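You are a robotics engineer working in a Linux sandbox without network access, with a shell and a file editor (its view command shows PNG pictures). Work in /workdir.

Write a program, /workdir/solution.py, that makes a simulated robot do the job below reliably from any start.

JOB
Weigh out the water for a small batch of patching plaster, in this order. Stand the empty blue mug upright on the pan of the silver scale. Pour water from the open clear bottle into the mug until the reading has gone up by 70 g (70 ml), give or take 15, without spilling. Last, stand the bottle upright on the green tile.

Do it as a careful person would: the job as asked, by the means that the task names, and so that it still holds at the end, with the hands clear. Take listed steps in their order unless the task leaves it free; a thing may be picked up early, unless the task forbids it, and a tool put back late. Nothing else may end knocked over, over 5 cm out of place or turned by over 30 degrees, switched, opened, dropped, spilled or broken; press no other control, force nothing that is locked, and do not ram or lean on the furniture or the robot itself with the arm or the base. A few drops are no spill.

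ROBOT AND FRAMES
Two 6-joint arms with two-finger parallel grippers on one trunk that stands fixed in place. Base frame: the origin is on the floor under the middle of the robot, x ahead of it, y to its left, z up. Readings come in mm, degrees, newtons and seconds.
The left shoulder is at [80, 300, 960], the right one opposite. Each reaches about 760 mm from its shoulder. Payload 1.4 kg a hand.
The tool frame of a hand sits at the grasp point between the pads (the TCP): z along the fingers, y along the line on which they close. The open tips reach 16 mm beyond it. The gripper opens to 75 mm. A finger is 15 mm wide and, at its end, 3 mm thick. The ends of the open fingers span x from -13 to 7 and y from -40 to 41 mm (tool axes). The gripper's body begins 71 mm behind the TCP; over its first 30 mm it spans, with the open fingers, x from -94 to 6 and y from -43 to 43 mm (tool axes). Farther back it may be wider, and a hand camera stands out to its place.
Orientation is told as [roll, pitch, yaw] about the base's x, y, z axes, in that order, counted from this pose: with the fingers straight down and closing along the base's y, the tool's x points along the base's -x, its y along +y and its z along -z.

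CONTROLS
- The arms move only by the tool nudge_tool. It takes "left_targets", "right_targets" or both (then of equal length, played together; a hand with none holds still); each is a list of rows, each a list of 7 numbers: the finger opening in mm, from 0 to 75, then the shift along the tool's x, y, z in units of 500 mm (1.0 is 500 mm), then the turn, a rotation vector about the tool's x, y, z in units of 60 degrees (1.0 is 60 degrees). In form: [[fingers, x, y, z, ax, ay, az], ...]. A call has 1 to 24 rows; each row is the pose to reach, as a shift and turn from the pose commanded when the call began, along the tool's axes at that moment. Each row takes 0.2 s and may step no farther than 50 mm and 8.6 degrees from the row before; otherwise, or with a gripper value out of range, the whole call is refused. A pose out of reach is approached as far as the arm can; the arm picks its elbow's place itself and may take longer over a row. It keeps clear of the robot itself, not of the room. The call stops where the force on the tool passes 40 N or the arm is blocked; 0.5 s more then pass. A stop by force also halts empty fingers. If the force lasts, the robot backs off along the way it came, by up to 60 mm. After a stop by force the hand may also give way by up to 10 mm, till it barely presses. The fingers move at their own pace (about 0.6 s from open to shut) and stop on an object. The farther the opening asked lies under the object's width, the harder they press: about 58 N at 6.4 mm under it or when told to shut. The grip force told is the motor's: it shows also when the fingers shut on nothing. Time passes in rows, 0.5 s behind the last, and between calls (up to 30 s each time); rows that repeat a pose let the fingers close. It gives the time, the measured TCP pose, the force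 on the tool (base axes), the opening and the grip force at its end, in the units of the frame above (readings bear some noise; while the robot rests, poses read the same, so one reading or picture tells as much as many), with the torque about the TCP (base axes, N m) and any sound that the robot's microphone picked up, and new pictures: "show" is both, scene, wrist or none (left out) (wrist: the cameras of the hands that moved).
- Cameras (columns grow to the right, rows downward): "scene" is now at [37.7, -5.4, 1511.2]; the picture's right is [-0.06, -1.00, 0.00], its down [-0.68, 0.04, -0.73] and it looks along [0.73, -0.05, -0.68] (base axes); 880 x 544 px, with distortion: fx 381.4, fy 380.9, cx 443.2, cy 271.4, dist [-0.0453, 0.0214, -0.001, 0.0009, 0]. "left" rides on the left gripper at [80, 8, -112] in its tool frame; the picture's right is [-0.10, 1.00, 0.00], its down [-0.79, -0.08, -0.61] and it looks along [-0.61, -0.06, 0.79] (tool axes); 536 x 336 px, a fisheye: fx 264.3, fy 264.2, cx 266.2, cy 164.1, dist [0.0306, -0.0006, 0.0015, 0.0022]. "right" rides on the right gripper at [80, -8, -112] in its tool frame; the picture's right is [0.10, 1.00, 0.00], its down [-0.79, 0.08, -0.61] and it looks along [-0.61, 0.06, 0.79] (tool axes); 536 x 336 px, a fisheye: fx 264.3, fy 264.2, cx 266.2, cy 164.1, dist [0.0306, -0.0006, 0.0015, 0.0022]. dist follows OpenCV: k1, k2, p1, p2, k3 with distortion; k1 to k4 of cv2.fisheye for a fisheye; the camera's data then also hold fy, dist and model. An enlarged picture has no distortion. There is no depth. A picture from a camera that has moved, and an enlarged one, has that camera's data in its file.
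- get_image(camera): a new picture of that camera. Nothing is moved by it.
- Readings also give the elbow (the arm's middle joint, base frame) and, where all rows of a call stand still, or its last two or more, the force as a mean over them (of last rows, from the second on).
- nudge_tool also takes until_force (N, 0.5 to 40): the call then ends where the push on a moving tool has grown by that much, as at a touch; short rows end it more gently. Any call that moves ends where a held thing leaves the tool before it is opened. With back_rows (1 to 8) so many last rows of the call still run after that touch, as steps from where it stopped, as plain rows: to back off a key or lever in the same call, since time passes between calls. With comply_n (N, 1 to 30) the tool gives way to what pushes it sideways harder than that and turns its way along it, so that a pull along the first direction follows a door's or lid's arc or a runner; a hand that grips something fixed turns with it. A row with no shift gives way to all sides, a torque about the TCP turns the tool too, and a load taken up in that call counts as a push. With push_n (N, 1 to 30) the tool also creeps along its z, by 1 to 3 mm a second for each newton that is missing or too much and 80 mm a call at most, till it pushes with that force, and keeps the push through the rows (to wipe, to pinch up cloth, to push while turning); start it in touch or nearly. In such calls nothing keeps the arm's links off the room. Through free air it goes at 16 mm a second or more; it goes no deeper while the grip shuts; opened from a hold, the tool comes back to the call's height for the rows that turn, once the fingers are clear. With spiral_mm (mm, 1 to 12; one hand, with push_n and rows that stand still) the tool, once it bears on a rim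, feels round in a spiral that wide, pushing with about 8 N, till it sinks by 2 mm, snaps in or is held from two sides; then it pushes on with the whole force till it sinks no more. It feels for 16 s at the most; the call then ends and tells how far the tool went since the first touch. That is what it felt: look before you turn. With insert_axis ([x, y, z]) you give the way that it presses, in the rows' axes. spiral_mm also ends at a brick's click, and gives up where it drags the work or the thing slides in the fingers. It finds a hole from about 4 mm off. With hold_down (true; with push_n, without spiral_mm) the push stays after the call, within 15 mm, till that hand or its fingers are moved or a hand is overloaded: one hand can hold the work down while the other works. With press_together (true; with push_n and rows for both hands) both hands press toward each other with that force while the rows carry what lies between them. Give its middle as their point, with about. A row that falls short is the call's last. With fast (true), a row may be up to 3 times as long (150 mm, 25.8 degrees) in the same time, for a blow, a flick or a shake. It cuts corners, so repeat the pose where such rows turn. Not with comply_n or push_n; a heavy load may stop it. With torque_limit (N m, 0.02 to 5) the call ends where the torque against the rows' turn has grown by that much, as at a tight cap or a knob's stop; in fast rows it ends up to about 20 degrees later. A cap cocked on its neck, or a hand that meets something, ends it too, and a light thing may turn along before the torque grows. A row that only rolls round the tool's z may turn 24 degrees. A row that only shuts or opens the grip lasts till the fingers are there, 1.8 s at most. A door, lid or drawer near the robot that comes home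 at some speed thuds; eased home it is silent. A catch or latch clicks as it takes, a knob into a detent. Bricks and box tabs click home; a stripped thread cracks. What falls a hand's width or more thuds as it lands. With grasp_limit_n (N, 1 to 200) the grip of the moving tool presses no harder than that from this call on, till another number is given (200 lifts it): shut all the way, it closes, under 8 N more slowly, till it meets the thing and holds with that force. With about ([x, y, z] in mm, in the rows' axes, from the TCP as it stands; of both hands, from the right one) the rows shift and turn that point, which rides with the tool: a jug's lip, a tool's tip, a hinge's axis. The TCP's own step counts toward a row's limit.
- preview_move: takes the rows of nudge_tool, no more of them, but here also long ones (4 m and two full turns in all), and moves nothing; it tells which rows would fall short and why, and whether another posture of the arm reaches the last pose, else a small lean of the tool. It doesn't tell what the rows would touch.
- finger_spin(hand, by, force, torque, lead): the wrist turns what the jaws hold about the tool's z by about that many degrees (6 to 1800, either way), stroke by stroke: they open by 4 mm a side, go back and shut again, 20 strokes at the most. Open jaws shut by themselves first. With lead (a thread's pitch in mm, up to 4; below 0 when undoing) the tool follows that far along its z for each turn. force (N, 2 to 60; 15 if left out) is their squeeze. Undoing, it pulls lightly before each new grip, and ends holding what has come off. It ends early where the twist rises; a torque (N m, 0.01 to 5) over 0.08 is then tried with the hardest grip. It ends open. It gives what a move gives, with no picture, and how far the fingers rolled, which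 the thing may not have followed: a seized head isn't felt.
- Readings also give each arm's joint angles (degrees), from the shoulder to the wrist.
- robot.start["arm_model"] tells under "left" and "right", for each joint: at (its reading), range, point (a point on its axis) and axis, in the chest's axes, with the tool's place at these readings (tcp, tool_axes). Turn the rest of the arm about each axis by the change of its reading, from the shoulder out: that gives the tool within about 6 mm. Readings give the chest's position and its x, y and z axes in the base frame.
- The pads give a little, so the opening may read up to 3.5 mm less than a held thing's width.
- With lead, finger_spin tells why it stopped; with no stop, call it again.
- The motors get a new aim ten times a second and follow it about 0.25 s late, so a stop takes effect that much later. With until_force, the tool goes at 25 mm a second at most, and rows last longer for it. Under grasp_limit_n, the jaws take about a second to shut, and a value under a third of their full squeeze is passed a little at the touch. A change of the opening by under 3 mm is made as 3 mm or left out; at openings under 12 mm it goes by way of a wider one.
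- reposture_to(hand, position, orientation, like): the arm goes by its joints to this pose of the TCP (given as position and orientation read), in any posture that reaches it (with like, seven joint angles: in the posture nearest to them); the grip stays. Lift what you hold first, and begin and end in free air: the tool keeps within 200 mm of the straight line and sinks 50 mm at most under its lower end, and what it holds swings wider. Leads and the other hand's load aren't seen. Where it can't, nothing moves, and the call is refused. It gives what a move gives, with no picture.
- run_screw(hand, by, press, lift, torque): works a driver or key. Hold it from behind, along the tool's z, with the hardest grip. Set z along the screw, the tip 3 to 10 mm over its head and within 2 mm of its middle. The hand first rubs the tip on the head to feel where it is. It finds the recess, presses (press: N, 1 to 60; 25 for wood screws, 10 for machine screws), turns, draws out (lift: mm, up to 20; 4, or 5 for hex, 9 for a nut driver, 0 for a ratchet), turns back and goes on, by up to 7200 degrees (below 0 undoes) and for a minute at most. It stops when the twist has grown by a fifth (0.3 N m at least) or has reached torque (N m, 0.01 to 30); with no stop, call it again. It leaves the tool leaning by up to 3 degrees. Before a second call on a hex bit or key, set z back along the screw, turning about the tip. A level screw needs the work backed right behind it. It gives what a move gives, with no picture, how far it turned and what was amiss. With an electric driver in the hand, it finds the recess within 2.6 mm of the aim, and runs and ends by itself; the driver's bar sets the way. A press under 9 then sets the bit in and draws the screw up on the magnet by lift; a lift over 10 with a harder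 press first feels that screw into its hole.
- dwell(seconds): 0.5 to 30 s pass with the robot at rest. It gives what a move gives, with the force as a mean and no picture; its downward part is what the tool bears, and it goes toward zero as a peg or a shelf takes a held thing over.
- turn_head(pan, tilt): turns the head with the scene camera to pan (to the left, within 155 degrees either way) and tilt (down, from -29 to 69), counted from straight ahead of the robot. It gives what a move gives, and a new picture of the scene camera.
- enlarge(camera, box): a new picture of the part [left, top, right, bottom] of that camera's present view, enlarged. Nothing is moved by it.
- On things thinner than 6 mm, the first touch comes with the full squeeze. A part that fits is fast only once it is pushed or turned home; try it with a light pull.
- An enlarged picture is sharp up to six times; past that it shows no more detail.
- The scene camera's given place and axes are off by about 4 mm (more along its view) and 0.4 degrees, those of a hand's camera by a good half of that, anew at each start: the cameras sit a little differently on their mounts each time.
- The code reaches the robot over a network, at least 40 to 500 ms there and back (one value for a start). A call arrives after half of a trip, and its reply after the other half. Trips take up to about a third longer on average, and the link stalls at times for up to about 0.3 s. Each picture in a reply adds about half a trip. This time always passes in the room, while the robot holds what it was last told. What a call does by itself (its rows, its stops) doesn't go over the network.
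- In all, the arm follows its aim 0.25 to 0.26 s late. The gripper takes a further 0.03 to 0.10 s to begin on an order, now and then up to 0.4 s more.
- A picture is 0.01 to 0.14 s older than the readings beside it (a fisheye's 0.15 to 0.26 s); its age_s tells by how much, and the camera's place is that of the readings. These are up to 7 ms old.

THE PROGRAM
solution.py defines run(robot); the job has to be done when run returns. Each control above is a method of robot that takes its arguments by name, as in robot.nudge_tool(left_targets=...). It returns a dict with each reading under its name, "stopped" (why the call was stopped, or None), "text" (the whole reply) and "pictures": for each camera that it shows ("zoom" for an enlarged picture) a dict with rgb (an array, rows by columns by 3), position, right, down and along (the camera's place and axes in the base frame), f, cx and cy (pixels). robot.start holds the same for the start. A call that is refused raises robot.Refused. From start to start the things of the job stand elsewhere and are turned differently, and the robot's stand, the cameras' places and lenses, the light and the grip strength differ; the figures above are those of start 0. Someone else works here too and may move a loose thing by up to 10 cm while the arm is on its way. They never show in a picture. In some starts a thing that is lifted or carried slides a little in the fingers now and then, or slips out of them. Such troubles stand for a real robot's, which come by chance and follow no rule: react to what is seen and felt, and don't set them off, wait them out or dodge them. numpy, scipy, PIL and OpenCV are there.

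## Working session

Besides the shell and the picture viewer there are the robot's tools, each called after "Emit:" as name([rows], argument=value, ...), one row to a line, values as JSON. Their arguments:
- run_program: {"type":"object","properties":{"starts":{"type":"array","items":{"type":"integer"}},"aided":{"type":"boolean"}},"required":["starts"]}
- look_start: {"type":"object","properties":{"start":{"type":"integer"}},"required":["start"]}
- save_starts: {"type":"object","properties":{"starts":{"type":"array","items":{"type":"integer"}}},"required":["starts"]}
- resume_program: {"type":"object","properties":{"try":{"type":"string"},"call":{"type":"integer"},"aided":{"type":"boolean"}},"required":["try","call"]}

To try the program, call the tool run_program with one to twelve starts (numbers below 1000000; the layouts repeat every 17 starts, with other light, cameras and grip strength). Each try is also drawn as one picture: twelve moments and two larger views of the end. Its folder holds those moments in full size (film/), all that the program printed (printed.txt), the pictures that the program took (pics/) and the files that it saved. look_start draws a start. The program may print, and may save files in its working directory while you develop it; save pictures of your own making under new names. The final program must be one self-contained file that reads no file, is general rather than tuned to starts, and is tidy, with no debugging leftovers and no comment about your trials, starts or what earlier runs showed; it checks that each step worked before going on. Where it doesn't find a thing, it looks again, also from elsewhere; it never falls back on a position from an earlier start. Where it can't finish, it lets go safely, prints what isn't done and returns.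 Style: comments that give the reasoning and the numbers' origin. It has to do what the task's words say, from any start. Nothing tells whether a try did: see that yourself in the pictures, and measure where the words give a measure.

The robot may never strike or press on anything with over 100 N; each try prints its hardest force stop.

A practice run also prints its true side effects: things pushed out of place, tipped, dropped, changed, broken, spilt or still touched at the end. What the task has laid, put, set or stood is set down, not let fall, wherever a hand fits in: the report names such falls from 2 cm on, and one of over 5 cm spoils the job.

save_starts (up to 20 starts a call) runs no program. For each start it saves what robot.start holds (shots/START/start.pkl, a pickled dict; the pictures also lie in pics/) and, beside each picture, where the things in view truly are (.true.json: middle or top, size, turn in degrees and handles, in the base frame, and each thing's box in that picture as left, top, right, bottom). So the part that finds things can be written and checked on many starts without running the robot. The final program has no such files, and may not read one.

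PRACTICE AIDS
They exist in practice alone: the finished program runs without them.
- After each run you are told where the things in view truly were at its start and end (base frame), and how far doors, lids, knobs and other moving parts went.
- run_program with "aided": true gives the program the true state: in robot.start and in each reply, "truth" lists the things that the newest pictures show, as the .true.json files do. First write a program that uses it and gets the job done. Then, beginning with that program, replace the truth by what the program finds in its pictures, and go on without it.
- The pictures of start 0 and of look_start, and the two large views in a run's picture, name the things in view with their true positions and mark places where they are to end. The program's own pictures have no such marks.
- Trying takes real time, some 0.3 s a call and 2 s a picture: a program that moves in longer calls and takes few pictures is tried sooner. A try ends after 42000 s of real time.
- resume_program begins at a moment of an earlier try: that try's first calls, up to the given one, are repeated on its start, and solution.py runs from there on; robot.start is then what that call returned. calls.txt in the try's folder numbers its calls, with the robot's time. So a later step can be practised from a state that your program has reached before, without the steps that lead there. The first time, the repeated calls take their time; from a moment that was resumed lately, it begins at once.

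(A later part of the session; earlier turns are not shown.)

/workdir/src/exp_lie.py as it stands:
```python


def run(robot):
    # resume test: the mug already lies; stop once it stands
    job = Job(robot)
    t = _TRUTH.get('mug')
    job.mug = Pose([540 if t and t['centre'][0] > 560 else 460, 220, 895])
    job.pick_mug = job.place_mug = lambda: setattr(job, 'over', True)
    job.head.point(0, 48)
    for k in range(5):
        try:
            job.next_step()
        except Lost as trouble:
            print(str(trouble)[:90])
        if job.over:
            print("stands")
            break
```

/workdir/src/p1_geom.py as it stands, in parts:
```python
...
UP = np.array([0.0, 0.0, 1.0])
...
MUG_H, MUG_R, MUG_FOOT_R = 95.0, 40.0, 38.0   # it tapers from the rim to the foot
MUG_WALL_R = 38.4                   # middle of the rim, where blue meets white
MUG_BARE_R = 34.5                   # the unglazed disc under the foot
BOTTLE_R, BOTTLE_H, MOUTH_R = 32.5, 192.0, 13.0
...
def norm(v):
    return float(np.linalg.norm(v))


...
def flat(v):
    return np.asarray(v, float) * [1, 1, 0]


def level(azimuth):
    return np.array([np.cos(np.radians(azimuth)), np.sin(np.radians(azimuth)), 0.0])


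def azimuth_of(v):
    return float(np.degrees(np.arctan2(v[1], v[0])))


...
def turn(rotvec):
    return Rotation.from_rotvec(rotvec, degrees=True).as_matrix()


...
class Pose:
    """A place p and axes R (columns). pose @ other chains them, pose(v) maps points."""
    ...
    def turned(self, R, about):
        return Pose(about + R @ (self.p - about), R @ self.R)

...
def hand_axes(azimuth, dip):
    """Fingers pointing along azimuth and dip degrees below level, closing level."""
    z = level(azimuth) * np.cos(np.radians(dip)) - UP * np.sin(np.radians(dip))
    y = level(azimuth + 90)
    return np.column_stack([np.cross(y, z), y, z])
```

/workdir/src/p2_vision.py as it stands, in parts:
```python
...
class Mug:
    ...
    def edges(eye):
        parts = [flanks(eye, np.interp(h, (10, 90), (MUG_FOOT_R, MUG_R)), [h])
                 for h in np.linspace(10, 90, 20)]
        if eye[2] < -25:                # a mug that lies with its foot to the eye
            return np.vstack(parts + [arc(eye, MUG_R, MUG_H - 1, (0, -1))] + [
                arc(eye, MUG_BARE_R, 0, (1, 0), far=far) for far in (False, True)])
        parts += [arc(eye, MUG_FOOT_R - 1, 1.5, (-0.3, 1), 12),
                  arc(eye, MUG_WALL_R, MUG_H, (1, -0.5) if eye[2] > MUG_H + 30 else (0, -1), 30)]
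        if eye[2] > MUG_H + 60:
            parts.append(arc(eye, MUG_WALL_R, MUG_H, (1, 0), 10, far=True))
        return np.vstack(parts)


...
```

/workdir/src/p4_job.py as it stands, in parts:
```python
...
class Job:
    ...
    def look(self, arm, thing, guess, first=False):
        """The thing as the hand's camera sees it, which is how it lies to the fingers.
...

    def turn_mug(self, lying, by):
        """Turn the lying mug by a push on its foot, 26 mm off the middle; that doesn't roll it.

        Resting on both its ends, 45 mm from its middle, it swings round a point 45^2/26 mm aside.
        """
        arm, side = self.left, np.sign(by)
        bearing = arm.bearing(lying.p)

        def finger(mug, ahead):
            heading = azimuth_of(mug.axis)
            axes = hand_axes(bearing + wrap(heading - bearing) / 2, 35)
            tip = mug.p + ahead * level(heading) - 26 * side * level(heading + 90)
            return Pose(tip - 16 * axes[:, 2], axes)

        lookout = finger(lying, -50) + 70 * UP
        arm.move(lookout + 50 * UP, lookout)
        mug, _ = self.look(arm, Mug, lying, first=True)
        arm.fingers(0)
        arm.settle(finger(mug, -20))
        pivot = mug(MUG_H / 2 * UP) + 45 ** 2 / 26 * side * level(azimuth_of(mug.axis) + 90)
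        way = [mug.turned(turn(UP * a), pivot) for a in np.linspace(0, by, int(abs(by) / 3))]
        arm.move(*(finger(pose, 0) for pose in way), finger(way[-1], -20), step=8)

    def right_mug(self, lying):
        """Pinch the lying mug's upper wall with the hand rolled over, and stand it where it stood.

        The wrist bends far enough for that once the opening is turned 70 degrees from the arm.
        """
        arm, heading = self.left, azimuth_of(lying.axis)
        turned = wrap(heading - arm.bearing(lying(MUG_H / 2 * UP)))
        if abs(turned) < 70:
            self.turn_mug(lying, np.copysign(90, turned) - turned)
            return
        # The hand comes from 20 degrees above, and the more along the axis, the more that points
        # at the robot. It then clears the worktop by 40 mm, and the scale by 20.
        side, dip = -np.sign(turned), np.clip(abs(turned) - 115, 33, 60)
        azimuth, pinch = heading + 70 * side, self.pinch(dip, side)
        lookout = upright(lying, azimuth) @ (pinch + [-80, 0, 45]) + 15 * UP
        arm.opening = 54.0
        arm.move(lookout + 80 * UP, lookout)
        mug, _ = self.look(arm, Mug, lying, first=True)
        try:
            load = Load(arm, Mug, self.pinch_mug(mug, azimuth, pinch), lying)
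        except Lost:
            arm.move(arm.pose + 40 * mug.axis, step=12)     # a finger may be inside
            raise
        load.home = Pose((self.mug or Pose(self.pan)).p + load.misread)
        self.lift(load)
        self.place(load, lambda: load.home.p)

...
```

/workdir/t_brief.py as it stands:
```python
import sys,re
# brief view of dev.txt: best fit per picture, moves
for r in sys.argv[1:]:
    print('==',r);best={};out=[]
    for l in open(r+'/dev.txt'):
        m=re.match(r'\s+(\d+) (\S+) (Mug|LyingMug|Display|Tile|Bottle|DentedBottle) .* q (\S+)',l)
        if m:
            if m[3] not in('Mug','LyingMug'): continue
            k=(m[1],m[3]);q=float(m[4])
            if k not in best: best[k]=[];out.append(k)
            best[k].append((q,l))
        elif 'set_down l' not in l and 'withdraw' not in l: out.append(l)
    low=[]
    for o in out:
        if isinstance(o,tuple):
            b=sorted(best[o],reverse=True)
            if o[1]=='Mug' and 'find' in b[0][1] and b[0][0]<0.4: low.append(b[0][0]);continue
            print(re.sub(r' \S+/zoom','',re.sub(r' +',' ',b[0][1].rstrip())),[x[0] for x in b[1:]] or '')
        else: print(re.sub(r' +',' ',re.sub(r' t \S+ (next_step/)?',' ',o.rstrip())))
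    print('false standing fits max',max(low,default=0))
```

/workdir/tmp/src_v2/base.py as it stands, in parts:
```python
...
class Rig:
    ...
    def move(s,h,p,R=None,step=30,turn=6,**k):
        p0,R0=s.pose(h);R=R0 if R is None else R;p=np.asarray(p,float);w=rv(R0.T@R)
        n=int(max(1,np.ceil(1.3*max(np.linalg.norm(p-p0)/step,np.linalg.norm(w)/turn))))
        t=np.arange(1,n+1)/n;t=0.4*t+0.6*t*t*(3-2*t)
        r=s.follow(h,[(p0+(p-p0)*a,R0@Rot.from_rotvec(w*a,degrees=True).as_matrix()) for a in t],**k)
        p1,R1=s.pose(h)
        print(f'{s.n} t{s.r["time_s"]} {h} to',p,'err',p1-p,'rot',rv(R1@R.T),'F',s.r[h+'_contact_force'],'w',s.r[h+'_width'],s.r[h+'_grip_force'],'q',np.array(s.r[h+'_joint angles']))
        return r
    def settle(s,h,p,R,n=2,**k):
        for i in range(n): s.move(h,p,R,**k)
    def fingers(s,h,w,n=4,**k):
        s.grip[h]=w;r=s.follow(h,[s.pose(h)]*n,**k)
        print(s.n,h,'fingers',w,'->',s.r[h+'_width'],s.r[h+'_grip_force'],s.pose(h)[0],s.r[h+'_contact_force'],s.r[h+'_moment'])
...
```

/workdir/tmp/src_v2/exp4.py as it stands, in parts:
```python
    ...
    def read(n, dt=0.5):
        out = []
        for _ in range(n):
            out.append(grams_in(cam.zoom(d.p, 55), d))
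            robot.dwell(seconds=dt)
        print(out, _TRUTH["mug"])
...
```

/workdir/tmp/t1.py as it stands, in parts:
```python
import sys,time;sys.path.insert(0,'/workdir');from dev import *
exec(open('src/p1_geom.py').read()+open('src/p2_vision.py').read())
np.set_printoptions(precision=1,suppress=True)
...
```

```bash
cd /workdir && python - <<'EOF'
def sub(p,a,b):
    s=open(p).read();assert s.count(a)==1,(p,a,s.count(a));open(p,'w').write(s.replace(a,b))
sub('src/p1_geom.py','MUG_BARE_R = 34.5','MUG_BARE_R = 34.0')
sub('src/p2_vision.py',"        if eye[2] < -25:                # a mug that lies with its foot to the eye\n","        if -eye[2] > 0.4 * norm(flat(eye)):         # it lies with its foot to the eye\n")
s=open('src/p4_job.py').read()
a=s.index('    def turn_mug');b=s.index('    def right_mug')
s=s[:a]+'''    def turn_mug(self, lying, by):
        """Turn the lying mug by a push on its foot's edge; along the axis, that doesn't roll it.

        The shut fingers lie across the foot like a fence, so a few mm of error don't matter.
        Resting on ends 45 mm from its middle and pushed 37 mm off it, the mug swings round a
        point 45 * 45 / 37 = 55 mm to its other side.
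        """
        arm, side = self.left, np.sign(by)

        def fence(mug, ahead):
            heading = azimuth_of(mug.axis)
            tip = mug.p + ahead * level(heading) - 42 * side * level(heading + 90)
            axes = hand_axes(heading - 55 * side, 30)
            return Pose(tip - 16 * axes[:, 2], axes)

        lookout = fence(lying, -40) @ Pose(-40 * Z) + 60 * UP
        arm.opening = 54.0
        arm.move(lookout + 50 * UP, lookout)
        mug, _ = self.look(arm, Mug, lying, first=True)
        arm.fingers(0)
        arm.settle(fence(mug, -22), 3)
        pivot = mug(MUG_H / 2 * UP) + 55 * side * level(azimuth_of(mug.axis) + 90)
        way = [mug.turned(turn(UP * a), pivot) for a in np.linspace(0, by, int(abs(by) / 4))]
        arm.move(*(fence(pose, 0) for pose in way), fence(way[-1], -25), step=10)

'''+s[b:]
open('src/p4_job.py','w').write(s)
sub('src/p4_job.py','''        if abs(turned) < 70:
            self.turn_mug(lying, np.copysign(90, turned) - turned)''','''        if abs(turned) < 80:
            self.turn_mug(lying, np.copysign(105, turned) - turned)''')
sub('src/p4_job.py','turned 70 degrees from','turned 80 degrees from')
EOF
./build.sh src/exp_lie.py
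```

```text
(no output)
```

Emit:
resume_program(try="020_start300", call=29, aided=true)

```text
start 300: the program ran to its end; ended at 255 s after 169 calls; force stops 0; side effects: mug blue tipped; picture: runs/027_start300/film.png
truly, at the start (base frame, mm): mug middle [577.0, 213.0, 942.0], turned -21.0 degrees; tint scale pan top [667.0, 50.0, 913.0], turned -90.0 degrees; water bottle middle [718.0, -226.0, 991.0], turned 132.0 degrees; wall tile middle [513.0, -147.0, 899.0], turned 90.0 degrees; water bottle cap middle [629.0, -250.0, 901.0], turned -90.0 degrees; small mixing paddle middle [626.0, -400.0, 908.0], turned -90.0 degrees; tint scale tare button middle [563.0, -5.0, 914.0], slid to -0.0 (shut 0.0, open 2.0); tint scale middle [649.0, 50.0, 904.0], turned -90.0 degrees; right worktop cabinet top drawer middle [744.0, -520.0, 774.0], slid to 0.0 (shut 0.0, open 439.0); middle worktop cabinet drawer middle [744.0, 85.0, 774.0], slid to 0.0 (shut 0.0, open 439.0); proud black screw middle [820.0, -260.0, 948.0], slid to 0.0 (shut 0.0, open 21.0)
truly, at the end (base frame, mm): mug middle [630.0, 419.0, 926.0], turned -41.0 degrees; tint scale pan top [667.0, 50.0, 913.0], turned -90.0 degrees; water bottle middle [718.0, -226.0, 991.0], turned 132.0 degrees; wall tile middle [513.0, -147.0, 899.0], turned 90.0 degrees; filled drywall patch middle [850.0, 320.0, 901.0], turned -86.0 degrees; rough drawer front middle [870.0, 580.0, 904.0], turned -90.0 degrees; left worktop cabinet top drawer middle [743.0, 700.0, 773.0], slid to 0.0 (shut 0.0, open 439.0); tint scale middle [649.0, 50.0, 904.0], turned -90.0 degrees; middle worktop cabinet drawer middle [744.0, 85.0, 774.0], slid to 0.0 (shut 0.0, open 439.0); sleeved cable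 splice middle [990.0, 220.0, 903.0], turned -84.0 degrees; tint scale tare button middle [563.0, -5.0, 914.0], slid to -0.0 (shut 0.0, open 2.0); cabinet knob middle [791.0, 809.0, 912.0], turned 5.0 degrees; cabinet knob middle [847.0, 787.0, 912.0], turned 81.0 degrees; small mixing paddle middle [626.0, -400.0, 908.0], turned -90.0 degrees; backsplash sample middle [849.0, 20.0, 940.0], turned -90.0 degrees; orange parts tray middle [860.0, 795.0, 910.0], turned -90.0 degrees
truly, parts that move: tint scale tare button slides from 0 (shut) to 2 (open) mm: -0 at the start, -0 to -0 on the way, -0 at the end; right worktop cabinet top drawer slides from 0 (shut) to 439 (open) mm: 0 at the start, 0 to 0 on the way, 0 at the end; middle worktop cabinet drawer slides from 0 (shut) to 439 (open) mm: 0 at the start, 0 to 0 on the way, 0 at the end; proud black screw slides from 0 (shut) to 21 (open) mm: 0 at the start, 0 to 0 on the way, 0 at the end; moisture meter switch slides from 0 (shut) to 14 (open) mm: 0 at the start, 0 to 0 on the way, 0 at the end; left worktop cabinet top drawer slides from 0 (shut) to 439 (open) mm: 0 at the start, 0 to 0 on the way, 0 at the end
```

```bash
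cd /workdir && python t_brief.py runs/027_start300 | cut -c1-170
```

```text
== runs/027_start300
 26 LyingMug [608.2 269.4 921.8] axis [45.6 34.6] tilt 88.5 q 0.93 err [ 13.3 8.3 -11.4] truetilt (89, -53.0) [0.55, 0.54, 0.29, 0.28, 0.27, 0.2, 0.2, 0.2, 0.19, 0.18, 0.
27 right_mug/turn_mug/move l 21 [ 554.5 228.9 1015.6] F [1.5 0.1 2. ] w 54.1 0.1 q [104. 6. 79. -6.]
 28 Mug [598.8 255.9 910. ] axis [44.9 35.2] tilt 95.3 q 0.63 err [ 3.2 -4.7 -28.8] truetilt (89, -53.0) 
29 right_mug/turn_mug/fingers l 5 [ 554.7 228.3 1013.8] F [-1.4 0.2 1.3] w 0.0 41.2 q [104. 6. 79. -6.]
30 right_mug/turn_mug/settle/move l 10 [592.5 212. 919.1] F [0.1 0.3 1.4] w 0.0 41.0 q [107. -12. 81. -5.]
31 right_mug/turn_mug/move l 24 [682.4 255.8 920.6] F [-12.4 2. 0. ] w 0.0 40.8 q [ 68. 10. 122. 22.]
32 right_mug/turn_mug/move l 14 [685.5 274.3 925.6] F [ 7.2 -0.8 0.9] w 0.0 41.0 q [ 32. 43. 141. 45.]
33 stand_by/fingers l 5 [684.8 270.9 920.3] F [-2. 0.1 0.8] w 40.1 0.1 q [ 32. 44. 140. 45.]
 60 LyingMug [601.3 307.1 922.4] axis [48.9 29.8] tilt 88.6 q 0.92 err [ 13. 7.9 -10.8] truetilt (89, -59.0) [0.51, 0.35, 0.28, 0.27, 0.27, 0.22, 0.22, 0.21, 0.21, 0.2, 0
61 right_mug/turn_mug/move l 20 [ 541.7 270. 1016.9] F [1.1 0.6 2.2] w 54.1 0.2 q [105. 10. 68. -14.]
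 62 Mug [590.9 290.9 910.9] axis [48.1 30.5] tilt 95.9 q 0.63 err [ 2. -7.7 -28.3] truetilt (89, -59.0) 
63 right_mug/turn_mug/fingers l 5 [ 541.9 270.1 1014.8] F [ 0.3 -0.8 2.6] w 0.0 39.1 q [106. 8. 68. -14.]
64 right_mug/turn_mug/settle/move l 10 [581.1 248.1 920.9] F [-0.8 1.3 1.7] w 0.0 38.5 q [109. -10. 70. -12.]
65 right_mug/turn_mug/move l 24 [692.5 323.2 925.6] F [12.2 -1.8 2.6] w 0.0 38.7 q [ 32. 40. 139. 43.]
66 right_mug/turn_mug/move l 2 [688.7 318. 921.6] F [4.9 1. 1.5] w 0.0 39.0 q [ 34. 40. 140. 44.]
67 stand_by/fingers l 5 [688.7 309.2 921.3] F [ 3.3 -1.1 1.4] w 39.8 0.0 q [ 34. 41. 140. 45.]
 93 LyingMug [595.8 333.4 922.5] axis [47. 32.8] tilt 88.7 q 0.91 err [ 12.8 8.5 -10.7] truetilt (89, -55.0) [0.51, 0.35, 0.26, 0.24, 0.24, 0.23, 0.23, 0.21, 0.2, 0.19, 0
94 right_mug/turn_mug/move l 19 [ 539.8 291.8 1018.7] F [0.8 0.4 2.1] w 54.1 0.0 q [106. 8. 68. -13.]
 95 Mug [586.6 316.4 910.8] axis [46.2 33.4] tilt 95.9 q 0.59 err [ 2.9 -7.9 -28.4] truetilt (89, -55.0) 
96 right_mug/turn_mug/fingers l 5 [ 539.8 291.6 1017.8] F [-0.1 1. 1.6] w 0.0 40.2 q [106. 8. 68. -13.]
97 right_mug/turn_mug/settle/move l 10 [580. 273.9 920.2] F [-0.3 0.9 2.5] w 0.0 40.4 q [110. -12. 72. -12.]
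98 right_mug/turn_mug/move l 24 [681.4 348.3 910. ] F [14.2 -1.4 1. ] w 0.0 40.1 q [ 31. 45. 140. 44.]
99 right_mug/turn_mug/move l 1 [684.6 345. 919.4] F [3.1 1. 1.8] w 0.0 40.4 q [ 30. 44. 140. 45.]
100 stand_by/fingers l 5 [683. 341.1 920. ] F [-2.6 1.6 -0.2] w 39.8 0.1 q [ 33. 43. 140. 45.]
 126 LyingMug [593.5 356.1 921.9] axis [44.3 36.3] tilt 88.7 q 0.91 err [ 11.9 8.9 -11.4] truetilt (89, -51.0) [0.91, 0.52, 0.48, 0.33, 0.26, 0.24, 0.23, 0.2, 0.19, 0.18,
127 right_mug/turn_mug/move l 18 [ 538.1 311.3 1013.2] F [1. 0.8 1.6] w 54.1 0.1 q [107. 8. 70. -11.]
 128 Mug [585.5 338.3 911.3] axis [43.5 36.8] tilt 95.9 q 0.61 err [ 3.3 -8.5 -28.1] truetilt (89, -51.0) 
129 right_mug/turn_mug/fingers l 5 [ 538.2 311.4 1011.8] F [1.5 1. 1.7] w 0.0 41.0 q [108. 7. 70. -11.]
130 right_mug/turn_mug/settle/move l 9 [582.9 294.2 922.3] F [0.5 0.9 2.4] w 0.0 40.6 q [110. -11. 73. -10.]
131 right_mug/turn_mug/settle/move l 1 [583.5 295.1 920. ] F [0.5 0.8 1.6] w 0.0 40.9 q [110. -12. 74. -10.]
132 right_mug/turn_mug/move l 24 [668.6 344.9 919.5] F [-10.9 0.9 -0.2] w 0.0 40.9 q [ 77. 4. 118. 18.]
133 right_mug/turn_mug/move l 17 [677.1 370.8 916.7] F [-11.3 2.3 -1.5] w 0.0 40.2 q [ 32. 45. 140. 45.]
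134 stand_by/fingers l 5 [679.6 367.3 919.7] F [-0.1 0.1 0.6] w 39.8 0.0 q [ 32. 44. 140. 46.]
 160 LyingMug [588.7 391.7 922. ] axis [45.9 34.3] tilt 88.7 q 0.97 err [ 11.9 9.2 -11.3] truetilt (89, -53.0) [0.51, 0.34, 0.3, 0.29, 0.27, 0.23, 0.22, 0.2, 0.18, 0.17, 
161 right_mug/turn_mug/move l 17 [ 532.6 348.7 1020. ] F [0.3 0.7 2.1] w 54.1 0.1 q [105. 11. 63. -17.]
 162 Mug [581.2 371.1 912.2] axis [45. 35.] tilt 95.9 q 0.63 err [ 3.7 -10.8 -27. ] truetilt (89, -53.0) 
163 right_mug/turn_mug/fingers l 5 [ 532.6 348.4 1019.7] F [-0.1 -0.6 1.6] w 0.0 38.9 q [105. 11. 63. -17.]
164 right_mug/turn_mug/settle/move l 10 [578.1 327.8 919.2] F [-1.4 -0.1 1.4] w 0.0 38.7 q [109. -9. 67. -14.]
165 right_mug/turn_mug/move l 24 [677.6 419. 921.3] F [6.3 0.5 2.7] w 0.0 39.2 q [ 33. 41. 140. 43.]
166 right_mug/turn_mug/move l 2 [672.9 408. 920.8] F [ 1.3 0.1 -0.4] w 0.0 38.8 q [ 34. 43. 140. 44.]
false standing fits max 0.25
```

```bash
cd /workdir && ls -la . src tmp | head -100 && wc -l src/*.py && cat build.sh
```

```text
.:
total 212
drwxr-xr-x   9 agent agent  4096 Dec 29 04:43 .
drwxr-xr-x  22 root  root   4096 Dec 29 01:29 ..
drwxr-xr-x   2 agent agent  4096 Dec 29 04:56 __pycache__
-rwxr-xr-x   1 agent agent   127 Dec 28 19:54 build.sh
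-rw-r--r--   1 agent agent  4361 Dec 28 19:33 calib.py
-rw-r--r--   1 agent agent  1631 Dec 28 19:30 dev.py
-rw-r--r--   1 agent agent   306 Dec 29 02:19 ends.py
-rw-r--r--   1 agent agent  2321 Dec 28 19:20 kin_test.py
-rw-r--r--   1 agent agent  1294 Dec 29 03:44 lib.py
-rw-r--r--   1 agent agent   757 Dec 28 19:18 mont.py
drwxr-xr-x   2 agent agent  4096 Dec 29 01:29 pics
drwxr-xr-x 117 agent agent  4096 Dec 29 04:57 runs
drwxr-xr-x  79 agent agent  4096 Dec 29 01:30 shots
-rw-r--r--   1 agent agent 60403 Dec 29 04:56 solution.py
drwxr-xr-x   2 agent agent  4096 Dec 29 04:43 src
drwxr-xr-x   3 agent agent  4096 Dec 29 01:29 start0
-rw-r--r--   1 agent agent  1497 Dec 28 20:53 summ.py
-rw-r--r--   1 agent agent  1080 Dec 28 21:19 t_bot.py
-rw-r--r--   1 agent agent   974 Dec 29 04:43 t_brief.py
-rw-r--r--   1 agent agent   564 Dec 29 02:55 t_carry.py
-rw-r--r--   1 agent agent  1096 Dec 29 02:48 t_dip.py
-rw-r--r--   1 agent agent  1461 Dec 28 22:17 t_find.py
-rw-r--r--   1 agent agent  1137 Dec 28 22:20 t_first.py
-rw-r--r--   1 agent agent  1335 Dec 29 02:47 t_grip.py
-rw-r--r--   1 agent agent   863 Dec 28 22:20 t_hold.py
-rw-r--r--   1 agent agent  1421 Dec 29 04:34 t_lie.py
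-rw-r--r--   1 agent agent  1052 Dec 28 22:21 t_look.py
-rw-r--r--   1 agent agent  1079 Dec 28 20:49 t_move.py
-rw-r--r--   1 agent agent  1445 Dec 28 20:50 t_mug.py
-rw-r--r--   1 agent agent   656 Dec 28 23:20 t_q.py
-rw-r--r--   1 agent agent  1352 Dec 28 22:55 t_reach.py
-rw-r--r--   1 agent agent   501 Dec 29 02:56 t_sag.py
-rw-r--r--   1 agent agent  1383 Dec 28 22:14 t_wb.py
-rw-r--r--   1 agent agent  1764 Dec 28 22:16 t_wb2.py
-rw-r--r--   1 agent agent   763 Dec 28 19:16 tab.py
-rw-r--r--   1 agent agent   118 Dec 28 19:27 tags.py
drwxr-xr-x   5 agent agent  4096 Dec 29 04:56 tmp

src:
total 108
drwxr-xr-x 2 agent agent  4096 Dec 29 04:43 .
drwxr-xr-x 9 agent agent  4096 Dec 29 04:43 ..
-rw-r--r-- 1 agent agent  4285 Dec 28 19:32 base.py
-rw-r--r-- 1 agent agent  3696 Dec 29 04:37 devwrap.py
-rw-r--r-- 1 agent agent  1769 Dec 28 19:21 exp1.py
-rw-r--r-- 1 agent agent  1060 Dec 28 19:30 exp2.py
-rw-r--r-- 1 agent agent  1888 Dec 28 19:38 exp3.py
-rw-r--r-- 1 agent agent  1079 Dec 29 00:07 exp4.py
-rw-r--r-- 1 agent agent   497 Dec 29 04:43 exp_lie.py
-rw-r--r-- 1 agent agent   419 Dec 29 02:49 exp_mug.py
-rw-r--r-- 1 agent agent  3696 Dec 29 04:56 p1_geom.py
-rw-r--r-- 1 agent agent 18634 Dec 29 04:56 p2_vision.py
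-rw-r--r-- 1 agent agent  7451 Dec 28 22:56 p3_robot.py
-rw-r--r-- 1 agent agent 26429 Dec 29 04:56 p4_job.py
-rw-r--r-- 1 agent agent   473 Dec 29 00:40 p5_run.py

tmp:
total 14480
drwxr-xr-x 5 agent agent    4096 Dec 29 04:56 .
drwxr-xr-x 9 agent agent    4096 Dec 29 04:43 ..
-rw-r--r-- 1 agent agent  654815 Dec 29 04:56 a.png
-rw-r--r-- 1 agent agent 1622520 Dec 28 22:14 b.png
-rw-r--r-- 1 agent agent   51624 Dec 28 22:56 final.py
-rw-r--r-- 1 agent agent   52325 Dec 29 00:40 final_v1.py
-rw-r--r-- 1 agent agent   52857 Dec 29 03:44 final_v2.py
-rw-r--r-- 1 agent agent 4399624 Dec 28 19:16 m0.png
-rw-r--r-- 1 agent agent 4334811 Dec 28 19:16 m1.png
-rw-r--r-- 1 agent agent 3588940 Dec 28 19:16 m2.png
-rw-r--r-- 1 agent agent    1153 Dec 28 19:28 meas.py
-rw-r--r-- 1 agent agent      36 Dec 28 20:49 mugres.py
-rw-r--r-- 1 agent agent    1335 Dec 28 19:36 pourgeo.py
drwxr-xr-x 2 agent agent    4096 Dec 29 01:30 src_backup_2134
drwxr-xr-x 2 agent agent    4096 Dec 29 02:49 src_v1
drwxr-xr-x 2 agent agent    4096 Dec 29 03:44 src_v2
-rw-r--r-- 1 agent agent    2029 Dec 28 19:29 t1.py
-rw-r--r-- 1 agent agent     961 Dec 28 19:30 t2.py
-rw-r--r-- 1 agent agent     379 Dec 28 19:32 t3.py
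-rw-r--r-- 1 agent agent    3576 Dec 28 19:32 t4.py
-rw-r--r-- 1 agent agent    1232 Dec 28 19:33 t5.py
   75 src/base.py
   61 src/devwrap.py
   29 src/exp1.py
   19 src/exp2.py
   33 src/exp3.py
   27 src/exp4.py
   17 src/exp_lie.py
   17 src/exp_mug.py
  119 src/p1_geom.py
  393 src/p2_vision.py
  175 src/p3_robot.py
  551 src/p4_job.py
   14 src/p5_run.py
 1530 total
#!/bin/bash
cd /workdir; cat src/p[1-4]*.py ${1:-src/p5_run.py} src/devwrap.py > solution.py; python -m py_compile solution.py
```

```bash
cd /workdir && cat src/p1_geom.py src/p2_vision.py
```

```text
"""Weigh out 70 g of water: mug on the scale, pour from the bottle, bottle on the tile.

The head's camera finds the things and reads the scale. The arms' readings are off by degrees,
so each hand homes in with its own camera, and uses it to see how its load lies in the fingers.
The left hand carries the mug, the right one the bottle. The job is a loop that looks at what
is still to do; whatever gets moved or slips is put down, looked for and taken anew.

Lengths are in mm and angles in degrees.
"""
import cv2
import numpy as np
from scipy.ndimage import map_coordinates
from scipy.spatial.transform import Rotation

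UP = np.array([0.0, 0.0, 1.0])
X, Y, Z = np.eye(3)

# The things' dimensions, as measured in enlarged pictures. Heights count from a thing's own foot.
WORKTOP = 895.0                     # only where searches begin: the fits measure the height
MUG_H, MUG_R, MUG_FOOT_R = 95.0, 40.0, 38.0   # it tapers from the rim to the foot
MUG_WALL_R = 38.4                   # middle of the rim, where blue meets white
MUG_BARE_R = 34.0                   # the unglazed disc under the foot
BOTTLE_R, BOTTLE_H, MOUTH_R = 32.5, 192.0, 13.0
STRIPES = ((97.5, 99.5), (120.4, 127.5))      # the label's two blue rings
TILE = (151.4, 75.5, 8.0)
DISPLAY = (24.2, 60.4)              # the scale's green window, flush with the pan
SCALE_H = 18.0
PAN_FROM_DISPLAY = np.array([104.0, 0.0, 0.0])

# The bottle is held just under its label, from a little above: the hand's camera, which
# hangs below the fingers, then clears the worktop by 25 mm.
BOTTLE_GRIP_HEIGHT, BOTTLE_DIP = 90.0, 20.0


# ---------------------------------------------------------------- geometry

def norm(v):
    return float(np.linalg.norm(v))


def unit(v):
    v = np.asarray(v, float)
    return v / np.linalg.norm(v, axis=-1, keepdims=True)


def flat(v):
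    return np.asarray(v, float) * [1, 1, 0]


def level(azimuth):
    return np.array([np.cos(np.radians(azimuth)), np.sin(np.radians(azimuth)), 0.0])


def azimuth_of(v):
    return float(np.degrees(np.arctan2(v[1], v[0])))


def wrap(angle):
    return (angle + 180.0) % 360.0 - 180.0


def turn(rotvec):
    return Rotation.from_rotvec(rotvec, degrees=True).as_matrix()


def rotvec_of(R):
    return Rotation.from_matrix(R).as_rotvec(degrees=True)


def angle_between(a, b):
    return float(np.degrees(np.arctan2(norm(np.cross(a, b)), np.dot(a, b))))


def swing(a, b):
    """The smallest turn that takes direction a to direction b."""
    axis = np.cross(a, b)
    return turn(axis / (norm(axis) + 1e-12) * angle_between(a, b))


class Pose:
    """A place p and axes R (columns). pose @ other chains them, pose(v) maps points."""

    def __init__(self, p, R=np.eye(3)):
        self.p, self.R = np.array(p, float), np.array(R, float)

    def __call__(self, points):
        return self.p + np.asarray(points, float) @ self.R.T

    def __matmul__(self, other):
        return Pose(self(other.p), self.R @ other.R)

    def __add__(self, shift):
        return Pose(self.p + shift, self.R)

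    def __sub__(self, shift):
        return Pose(self.p - shift, self.R)

    def inverse(self):
        return Pose(-self.R.T @ self.p, self.R.T)

    def turned(self, R, about):
        return Pose(about + R @ (self.p - about), R @ self.R)

    @property
    def axis(self):
        return self.R[:, 2]

    @property
    def tilt(self):
        return angle_between(self.axis, UP)


def hand_axes(azimuth, dip):
    """Fingers pointing along azimuth and dip degrees below level, closing level."""
    z = level(azimuth) * np.cos(np.radians(dip)) - UP * np.sin(np.radians(dip))
    y = level(azimuth + 90)
    return np.column_stack([np.cross(y, z), y, z])


# ---------------------------------------------------------------- pictures

def white_balance(rgb):
    """Gains that undo a camera's colour cast.

    The brightest sixth of a view of the room, short of glare, is white: cabinets, walls, robot.
    """
    pixels = rgb[rgb.max(-1) < 250] + 1.0
    brightness = pixels.sum(1)
    white = np.median(pixels[brightness >= np.percentile(brightness, 84)], 0)
    return np.float32(white.mean() / white)


class Picture:
    """One picture with its lens model and the colour maps that the finders use."""

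    def __init__(self, data, gains):
        self.data = data
        self.eye = np.asarray(data["position"], float)
        self.axes = np.column_stack([data["right"], data["down"], data["along"]])
        self.rgb = cv2.GaussianBlur(data["rgb"] * gains, (0, 0), 0.6)

    def project(self, points):
        data = self.data
        x, y, z = np.moveaxis((np.asarray(points, float) - self.eye) @ self.axes, -1, 0)
        if data.get("model") == "fisheye":
            r = np.hypot(x, y) + 1e-9
            t = np.arctan2(r, z)
            s = t * np.polyval([*data["dist"][::-1], 1.0], t * t) / r
            x, y = x * s, y * s
        else:
            z = np.maximum(z, 1.0)
            x, y = x / z, y / z
            if "dist" in data:
                k1, k2, p1, p2, k3 = data["dist"]
                r2 = x * x + y * y
                s = 1 + k1 * r2 + k2 * r2 ** 2 + k3 * r2 ** 3
                x, y = (x * s + 2 * p1 * x * y + p2 * (r2 + 2 * x * x),
                        y * s + p1 * (r2 + 2 * y * y) + 2 * p2 * x * y)
        return np.stack([data["cx"] + data["f"] * x,
                         data["cy"] + data.get("fy", data["f"]) * y], -1)

    def contains(self, pixels, margin=2):
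        size = np.array(self.rgb.shape[1::-1])
        return np.all((pixels >= margin) & (pixels <= size - 1 - margin), -1)

    def pixels_per_mm(self, point):
        return self.data["f"] / norm(point - self.eye)

    def blue(self):
        """(how blue, whatever the brightness; a linear contrast that places edges truly).

        Mug and stripes give 0.5 to 0.7, the handle 0.3, and wood, white and teal 0 or less.
        The contrast counts darkness too: glaze mirrors the room at its outline, yet stays dark.
        """
        r, g, b = np.moveaxis(self.rgb, -1, 0)
        return np.minimum((b - r) / (b + r + 8), 2 * (b - g) / (b + g + 8)), b - 2 * r

    def green(self):
        """The same pair for green: the tile gives 0.2, the display 0.08, grey 0, wood less."""
        r, g, b = np.moveaxis(self.rgb, -1, 0)
        return np.log((g + 4) / (np.maximum(r, 0.9 * b) + 4)), g - r


def lookup(image, pixels, outside=0.0, order=1):
    return map_coordinates(image, [pixels[..., 1], pixels[..., 0]], order=order, cval=outside)


def arc(eye, radius, height, towards, count=25, far=False):
    """Edge points of a ring's near side as (place, tangent, way into the colour).

    towards is that way as (outward, upward). With far, they are those of its far side.
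    """
    half = np.arccos(min(radius / norm(flat(eye)), 1.0))
    a = np.linspace(-0.93, 0.93, count)
    a = np.arctan2(eye[1], eye[0]) + (np.pi + a * (np.pi - half) if far else a * half)
    out = np.column_stack([np.cos(a), np.sin(a), 0 * a])
    return np.hstack([radius * out + height * UP, np.cross(UP, out),
                      towards[0] * out + towards[1] * UP])


def flanks(eye, radius, heights):
    """Edge points of a cylinder's two outlines."""
    half = np.degrees(np.arccos(min(radius / norm(flat(eye)), 1.0)))
    outs = [level(azimuth_of(eye) + side * half) for side in (-1, 1)]
    return np.array([[*(radius * out + h * UP), *UP, *-out] for out in outs for h in heights])


def on_wall(radius, angles, heights):
    """Points of a cylinder as (towards the eye, sideways, up)."""
    return [[*(radius * level(a))[:2], h] for a in angles for h in heights]


# Slack for the fits: mm along x, y, z, then degrees about x, y. The head camera's axes are good
# to half a degree; those of a hand's camera only to the degrees by which the arm's readings err.
STANDING = (40, 40, 8, 0.4, 0.4)
LYING = (8, 40, 40, 15, 3)          # x is down; one end may rest on something low
FIRST_LOOK = (30, 30, 30, 5, 5)
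NEXT_LOOK = (15, 15, 15, 1.5, 1.5)
GOOD_FIT = 0.4                      # share of edges; false fits stay well under this


# What each kind of thing tells the finders:
#   colour, least     its colour map, and the least purity that still counts as that colour
#   middle, size      the point to look at, in its own frame, and the radius to enlarge round it
#   spin              a fit's slack about its z: next to none where that turn doesn't show
#   edges(eye)        the edges of its colour, as seen from eye
#   inside, outside   points that must and mustn't be blue, for the coarse search
#   rests, slack      the poses in which it rests on a spot, and the head's fit's slack round them
# and, if it is carried, the hands:
#   kg, squeeze       its weight, and the grip's limit in N
#   gripped           the range of openings at which it is in the fingers
#   released          the opening that lets it go
#   play              how it can shift between the pads: mm along x, y, z, degrees about x, y

class Mug:
    """Blue outside, white inside; the pose is that of the middle of its foot."""
    name = "mug"
    colour, least, middle, size, spin = Picture.blue, 0.2, 70 * UP, 105.0, 0.01
    kg, squeeze = 0.3, 200              # stoneware, held by its wall: it needs the full grip
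    gripped, released, play = (1.2, 16), 40, (15, 5, 15, 6, 10)
    rests, slack = [Pose(0 * UP)], STANDING
    inside = on_wall(MUG_R - 1, (-62, -45, -20, 20, 45, 62), (30, 50, 70, 88))
    outside = ([[0, s * (MUG_R + 7), h] for s in (-1, 1) for h in (40, 60, 85)]
               + on_wall(MUG_R, (-50, -25, 0, 25, 50), (MUG_H + 8,)))

    @staticmethod
    def edges(eye):
        parts = [flanks(eye, np.interp(h, (10, 90), (MUG_FOOT_R, MUG_R)), [h])
                 for h in np.linspace(10, 90, 20)]
        if -eye[2] > 0.4 * norm(flat(eye)):         # it lies with its foot to the eye
            return np.vstack(parts + [arc(eye, MUG_R, MUG_H - 1, (0, -1))] + [
                arc(eye, MUG_BARE_R, 0, (1, 0), far=far) for far in (False, True)])
        parts += [arc(eye, MUG_FOOT_R - 1, 1.5, (-0.3, 1), 12),
                  arc(eye, MUG_WALL_R, MUG_H, (1, -0.5) if eye[2] > MUG_H + 30 else (0, -1), 30)]
        if eye[2] > MUG_H + 60:
            parts.append(arc(eye, MUG_WALL_R, MUG_H, (1, 0), 10, far=True))
        return np.vstack(parts)


class LyingMug(Mug):
    """The mug on its side, as it may land when it slips out. Its taper tells foot from rim."""
    rests = [Pose(MUG_R * UP - MUG_H / 2 * level(a), turn(UP * a) @ turn(90 * Y))
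             for a in range(0, 360, 30)]
    slack = LYING


class Bottle:
    """The clear plastic hardly shows, so the bottle is known by its label's blue rings."""
    name = "bottle"
    colour, least, middle, size, spin = Picture.blue, 0.15, 112 * UP, 100.0, 0.01
    kg, squeeze = 0.2, 20               # thin plastic, partly filled: a third of the full grip
    gripped, released, play = (15, 68), 75, (4, 3, 20, 3, 6)    # from its neck to its body
    rests, slack = [Pose(0 * UP)], STANDING
    inside = on_wall(BOTTLE_R, np.linspace(-66, 66, 11), (124,))
    outside = (on_wall(BOTTLE_R, np.linspace(-50, 50, 5), (111, 135))
               + [[0, s * (BOTTLE_R + 7), 124] for s in (-1, 1)] * 2)

    @staticmethod
    def edges(eye):
        rings = [arc(eye, BOTTLE_R, h, (0, way))
                 for stripe in STRIPES for h, way in zip(stripe, (1, -1))]
        return np.vstack(rings + [flanks(eye, BOTTLE_R, np.linspace(121.5, 126.5, 6))])


class DentedBottle(Bottle):
    """The bottle between the pads, which press on it along y and dent it by a few mm."""

    @staticmethod
    def edges(eye):
        rows = Bottle.edges(eye)
        dent = 0.06 * np.exp(-((rows[:, 2] - BOTTLE_GRIP_HEIGHT) / 40) ** 2)
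        rows[:, :2] *= 1 + np.outer(dent, (0.5, -1))
        return rows


def rectangle(length, width):
    """Edge points of a level rectangle, coloured within."""
    rows = []
    for along, across, a, b in ((X, Y, length, width), (Y, X, width, length)):
        for side in (-1, 1):
            rows += [[*(t * a * along + side * b / 2 * across), *along, *(-side * across)]
                     for t in np.linspace(-0.45, 0.45, 20)]
    return np.array(rows)


class Tile:
    """The pose is that of the middle of its top."""
    name = "tile"
    colour, least, middle, size, spin = Picture.green, 0.0, 0 * UP, 110.0, 10.0

    @staticmethod
    def edges(eye):
        # The glaze runs half way down the sides, which shows where they face the eye.
        rows = rectangle(*TILE[:2])
        rows[np.einsum("ij,ij->i", eye - rows[:, :3], rows[:, 6:]) < 0, 2] -= TILE[2] / 2
        return rows


class Display:
    """The pose is that of the window's middle, with x pointing to the pan."""
    name = "scale"
    colour, least, middle, size, spin = Picture.green, -0.08, 0 * UP, 55.0, 10.0

    @staticmethod
    def edges(eye):
        return rectangle(*DISPLAY)


def search(picture, thing, guess, shifts):
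    """Score a round thing at guess + each shift: blue where it should be, and only there."""
    blue = np.clip(thing.colour(picture)[0] / (1.6 * thing.least + 0.05), 0, 1)
    feet = guess.p + shifts
    sideways = unit(np.cross(guess.axis, picture.eye - feet))
    frames = np.stack([np.cross(sideways, guess.axis), sideways,
                       np.broadcast_to(guess.axis, feet.shape)], 1)

    def share(points):
        pixels = picture.project(feet[:, None] + np.array(points) @ frames)
        in_view = np.maximum(picture.contains(pixels, 0).sum(1), 0.6 * len(points))
        return lookup(blue, pixels, order=0).sum(1) / in_view

    return share(thing.inside) - 1.5 * share(thing.outside)


def find_edges(picture, maps, thing, pose, span):
    """For each model edge point in view, the colour's edge within span mm across it."""
    purity, contrast = maps
    rows = thing.edges(pose.inverse()(picture.eye))
    at, along, into = (picture.project(pose(rows[:, :3] + 0.2 * way))
                       for way in (0, rows[:, 3:6], rows[:, 6:]))
    normal = unit((along - at) @ [[0, 1], [-1, 0]] + 1e-9)
    normal *= np.sign(np.sum(normal * (into - at), 1))[:, None]
    seen = picture.contains(at)
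    rows, at, normal = rows[seen], at[seen], normal[seen]
    scale = picture.pixels_per_mm(pose(thing.middle))
    reach = max(2.5, span * scale)
    steps = np.arange(-reach, reach + 0.01, 0.25)

    def profile(image, offset):
        pixels = at[:, None] + (steps + offset)[:, None] * normal[:, None]
        return np.nan_to_num(lookup(image, pixels, np.nan), nan=-999.0)

    behind, ahead = profile(contrast, -1.0), profile(contrast, 1.0)
    pure = np.max([profile(purity, depth) for depth in (1.0, 2.5, 2 * scale, 4.5 * scale)], 0)
    rise = np.where((behind > -999) & (pure > thing.least), ahead - behind, 0)
    best = np.argmax(rise * (1 - 0.5 * (steps / reach) ** 2), 1)
    strength = rise[np.arange(len(best)), best]
    good = strength > max(4.0, 0.15 * np.percentile(strength, 80) if len(best) else 0)
    return rows[good, :3], (at + steps[best, None] * normal)[good], normal[good], len(best)


def refine(picture, thing, start, slack):
    """Fit the thing's edges to the picture. Returns (pose, share of its edges that match).

    slack is how far the pose may plausibly lie from start: mm along and degrees about its axes.
    Edges of handles, fingers and shadows are outliers, which Tukey's weights drop.
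    """
    maps = thing.colour(picture)
    scale = picture.pixels_per_mm(start(thing.middle))
    slack = np.array([*slack, thing.spin], float)

    def pose_of(q):
        return start @ (Pose(q[:3]).turned(turn(q[3:]), q[:3] + thing.middle))

    q = np.zeros(6)
    for span in (8, 8, 6, 4, 3, 2, 1.5):
        points, pixels, normals, count = find_edges(picture, maps, thing, pose_of(q), span)
        if len(points) < 12:
            return start, 0.0

        def misfit(q):
            return np.sum((picture.project(pose_of(q)(points)) - pixels) * normals, 1)

        for shrink in (1.2, 0.8, 0.6):
            limit = max(1.5, shrink * span * scale)
            error = misfit(q)
            slope = np.column_stack([(misfit(q + 0.05 * e) - error) / 0.05 for e in np.eye(6)])
            weight = np.clip(1 - (error / limit) ** 2, 0, 1) ** 2 / (0.7 * limit) ** 2
            q = q - np.linalg.solve(slope.T @ (weight[:, None] * slope) + np.diag(slack ** -2),
                                    slope.T @ (weight * error) + q / slack ** 2)
    matched = np.sum(np.abs(misfit(q)) < max(1.0, 0.6 * scale))
    return pose_of(q), matched / max(count, 50)


def grid(step, *half_widths):
    axes = [np.arange(-(h // step), h // step + 1) * step for h in half_widths]
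    return np.stack(np.meshgrid(*axes, indexing="ij"), -1).reshape(-1, 3)


def peaks(scores, shifts, count, apart):
    """The best few shifts, no two of them closer than apart."""
    scores, found = scores.copy(), []
    while len(found) < count and scores.max() > 0.15:
        found.append(shifts[np.argmax(scores)])
        scores[np.linalg.norm(shifts - found[-1], axis=1) < apart] = -1
    return found


def best_fit(picture, thing, starts, slack):
    return max((refine(picture, thing, start, slack) for start in starts), key=lambda fit: fit[1])


def locate(picture, thing, guess, reach, slack):
    """A round thing within reach (x, y, z) of guess: a coarse search, then the edge fit."""
    shifts = grid(3, *reach)
    found = peaks(search(picture, thing, guess, shifts), shifts, 3, 10)
    pose, share = best_fit(picture, thing, [guess, *(guess + shift for shift in found)], slack)
    # The distance is what a fit gets wrong most easily, so nearer and farther are tried too.
    away = np.sign(reach) * unit(pose(thing.middle) - picture.eye)
    starts = [Pose(pose(thing.middle) + step * away, guess.R) @ Pose(-thing.middle)
              for step in (-12, 12)]
    return max((pose, share), best_fit(picture, thing, starts, slack), key=lambda fit: fit[1])


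def top_view(picture, image, pose, half_x, half_y, step):
    """The image as seen from straight above the plane of pose: x upward, y to the left."""
    xs, ys = (np.arange(half, -half - 1e-6, -step) for half in (half_x, half_y))
    x, y = np.meshgrid(xs, ys, indexing="ij")
    return lookup(image, picture.project(pose(np.stack([x, y, 0 * x], -1))), np.nan)


def green_rectangles(picture, size, centre, reach, step):
    """Poses of green patches of about this size near centre, best first, x along size[0]."""
    view = top_view(picture, picture.green()[0], Pose(centre), reach[0], reach[1], step)
    view = np.nan_to_num(view, nan=-1.0)
    found = []
    # Light and neighbours differ from place to place, so several thresholds are tried.
    for threshold in np.arange(-0.08, 0.2, 0.03):
        mask = cv2.morphologyEx(np.uint8(view > threshold), cv2.MORPH_OPEN, np.ones((2, 2)))
        for contour in cv2.findContours(mask, cv2.RETR_LIST, cv2.CHAIN_APPROX_SIMPLE)[0]:
            corners = np.array(reach[:2]) - step * cv2.boxPoints(cv2.minAreaRect(contour))[:, ::-1]
            sides = sorted((corners[1] - corners[0], corners[2] - corners[1]), key=norm,
                           reverse=size[0] > size[1])
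            lengths = np.array([norm(side) + step for side in sides])
            area = cv2.contourArea(cv2.convexHull(contour)) * step ** 2
            misfit = np.abs(np.log(lengths / size[:2])).sum() + 1 - area / np.prod(lengths)
            if misfit < 0.9:
                heading = (azimuth_of(sides[0]) + 90) % 180 - 90    # away from the robot
                found.append((misfit, Pose(centre + [*corners.mean(0), 0], turn(UP * heading))))
    poses = []
    for _, pose in sorted(found, key=lambda item: item[0]):
        if all(norm(pose.p - other.p) > 25 for other in poses):
            poses.append(pose)
    return poses


def glyphs_in(picture, display):
    """The display's characters from left to right, each as a small patch of ink from 0 to 1."""
    view = top_view(picture, picture.rgb[..., 1], display,
                    DISPLAY[0] / 2 - 0.8, DISPLAY[1] / 2 - 1.2, 0.25)
    if np.isnan(view).any():
        return []
    paper = cv2.blur(cv2.dilate(view, np.ones((25, 25))), (25, 25))   # follows shadows
    ink = 1 - view / np.maximum(paper, 1)
    ink = np.clip(ink / max(np.percentile(ink, 97), 0.2), 0, 1)
    stats = cv2.connectedComponentsWithStats(np.uint8(ink > 0.55))[2][1:]
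    patches = []
    for x, y, w, h, area in sorted(stats.tolist()):
        if area > 120:                  # 7.5 mm2: half of what the digit 1 covers
            own = np.zeros((h, max(w, round(0.7 * h))), np.float32)
            left = (own.shape[1] - w) // 2
            own[:, left:left + w] = ink[y:y + h, x:x + w]
            patches.append(cv2.resize(own, (7, 10), interpolation=cv2.INTER_AREA))
    return patches


# The display's bold sans-serif characters: ink from 0 to 9 in ten rows of seven.
GLYPHS = {
    "0": "0378730288588359403956920286782028678202866820286594038528857820488840",
    "1": "0378400588950063594000059400005940000594000059400005940044797437888885",
    "2": "1488851498689457303960000495000388200488300498300397200079766647888886",
    "3": "1478741487688456203860001485004785100478720000386661028768757851588851",
    "4": "0004861002897100677710384771175177147217717755885777888700017710001761",
    "5": "5888884695443268300007856630799898445214860000277651038679758842688741",
    "6": "0378851288679459402327823310798898279514957820286693038638857840378741",
    "7": "7888886555569700005930003861001782000496000178300029810004961000485000",
    "8": "1588851597469569303965951495169896148746848820287882028769636861588851",
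    "9": "1689830696588288104958810396784169648988960243485341059459769711588620",
    "g": "1587475486368668202867710286681028658515862788686012128648525841588851",
}


def grams_in(picture, display):
    """The scale's reading, or None unless it is clearly some digits and a g."""
    text = ""
    for patch in glyphs_in(picture, display):
        likeness, character = max((np.corrcoef(patch.ravel(), [int(v) for v in ink])[0, 1], name)
                                  for name, ink in GLYPHS.items())
        text += character if likeness > 0.8 else "?"    # unlike characters reach 0.75
    return int(text[:-1]) if text[:-1].isdigit() and text[-1] == "g" else None
```

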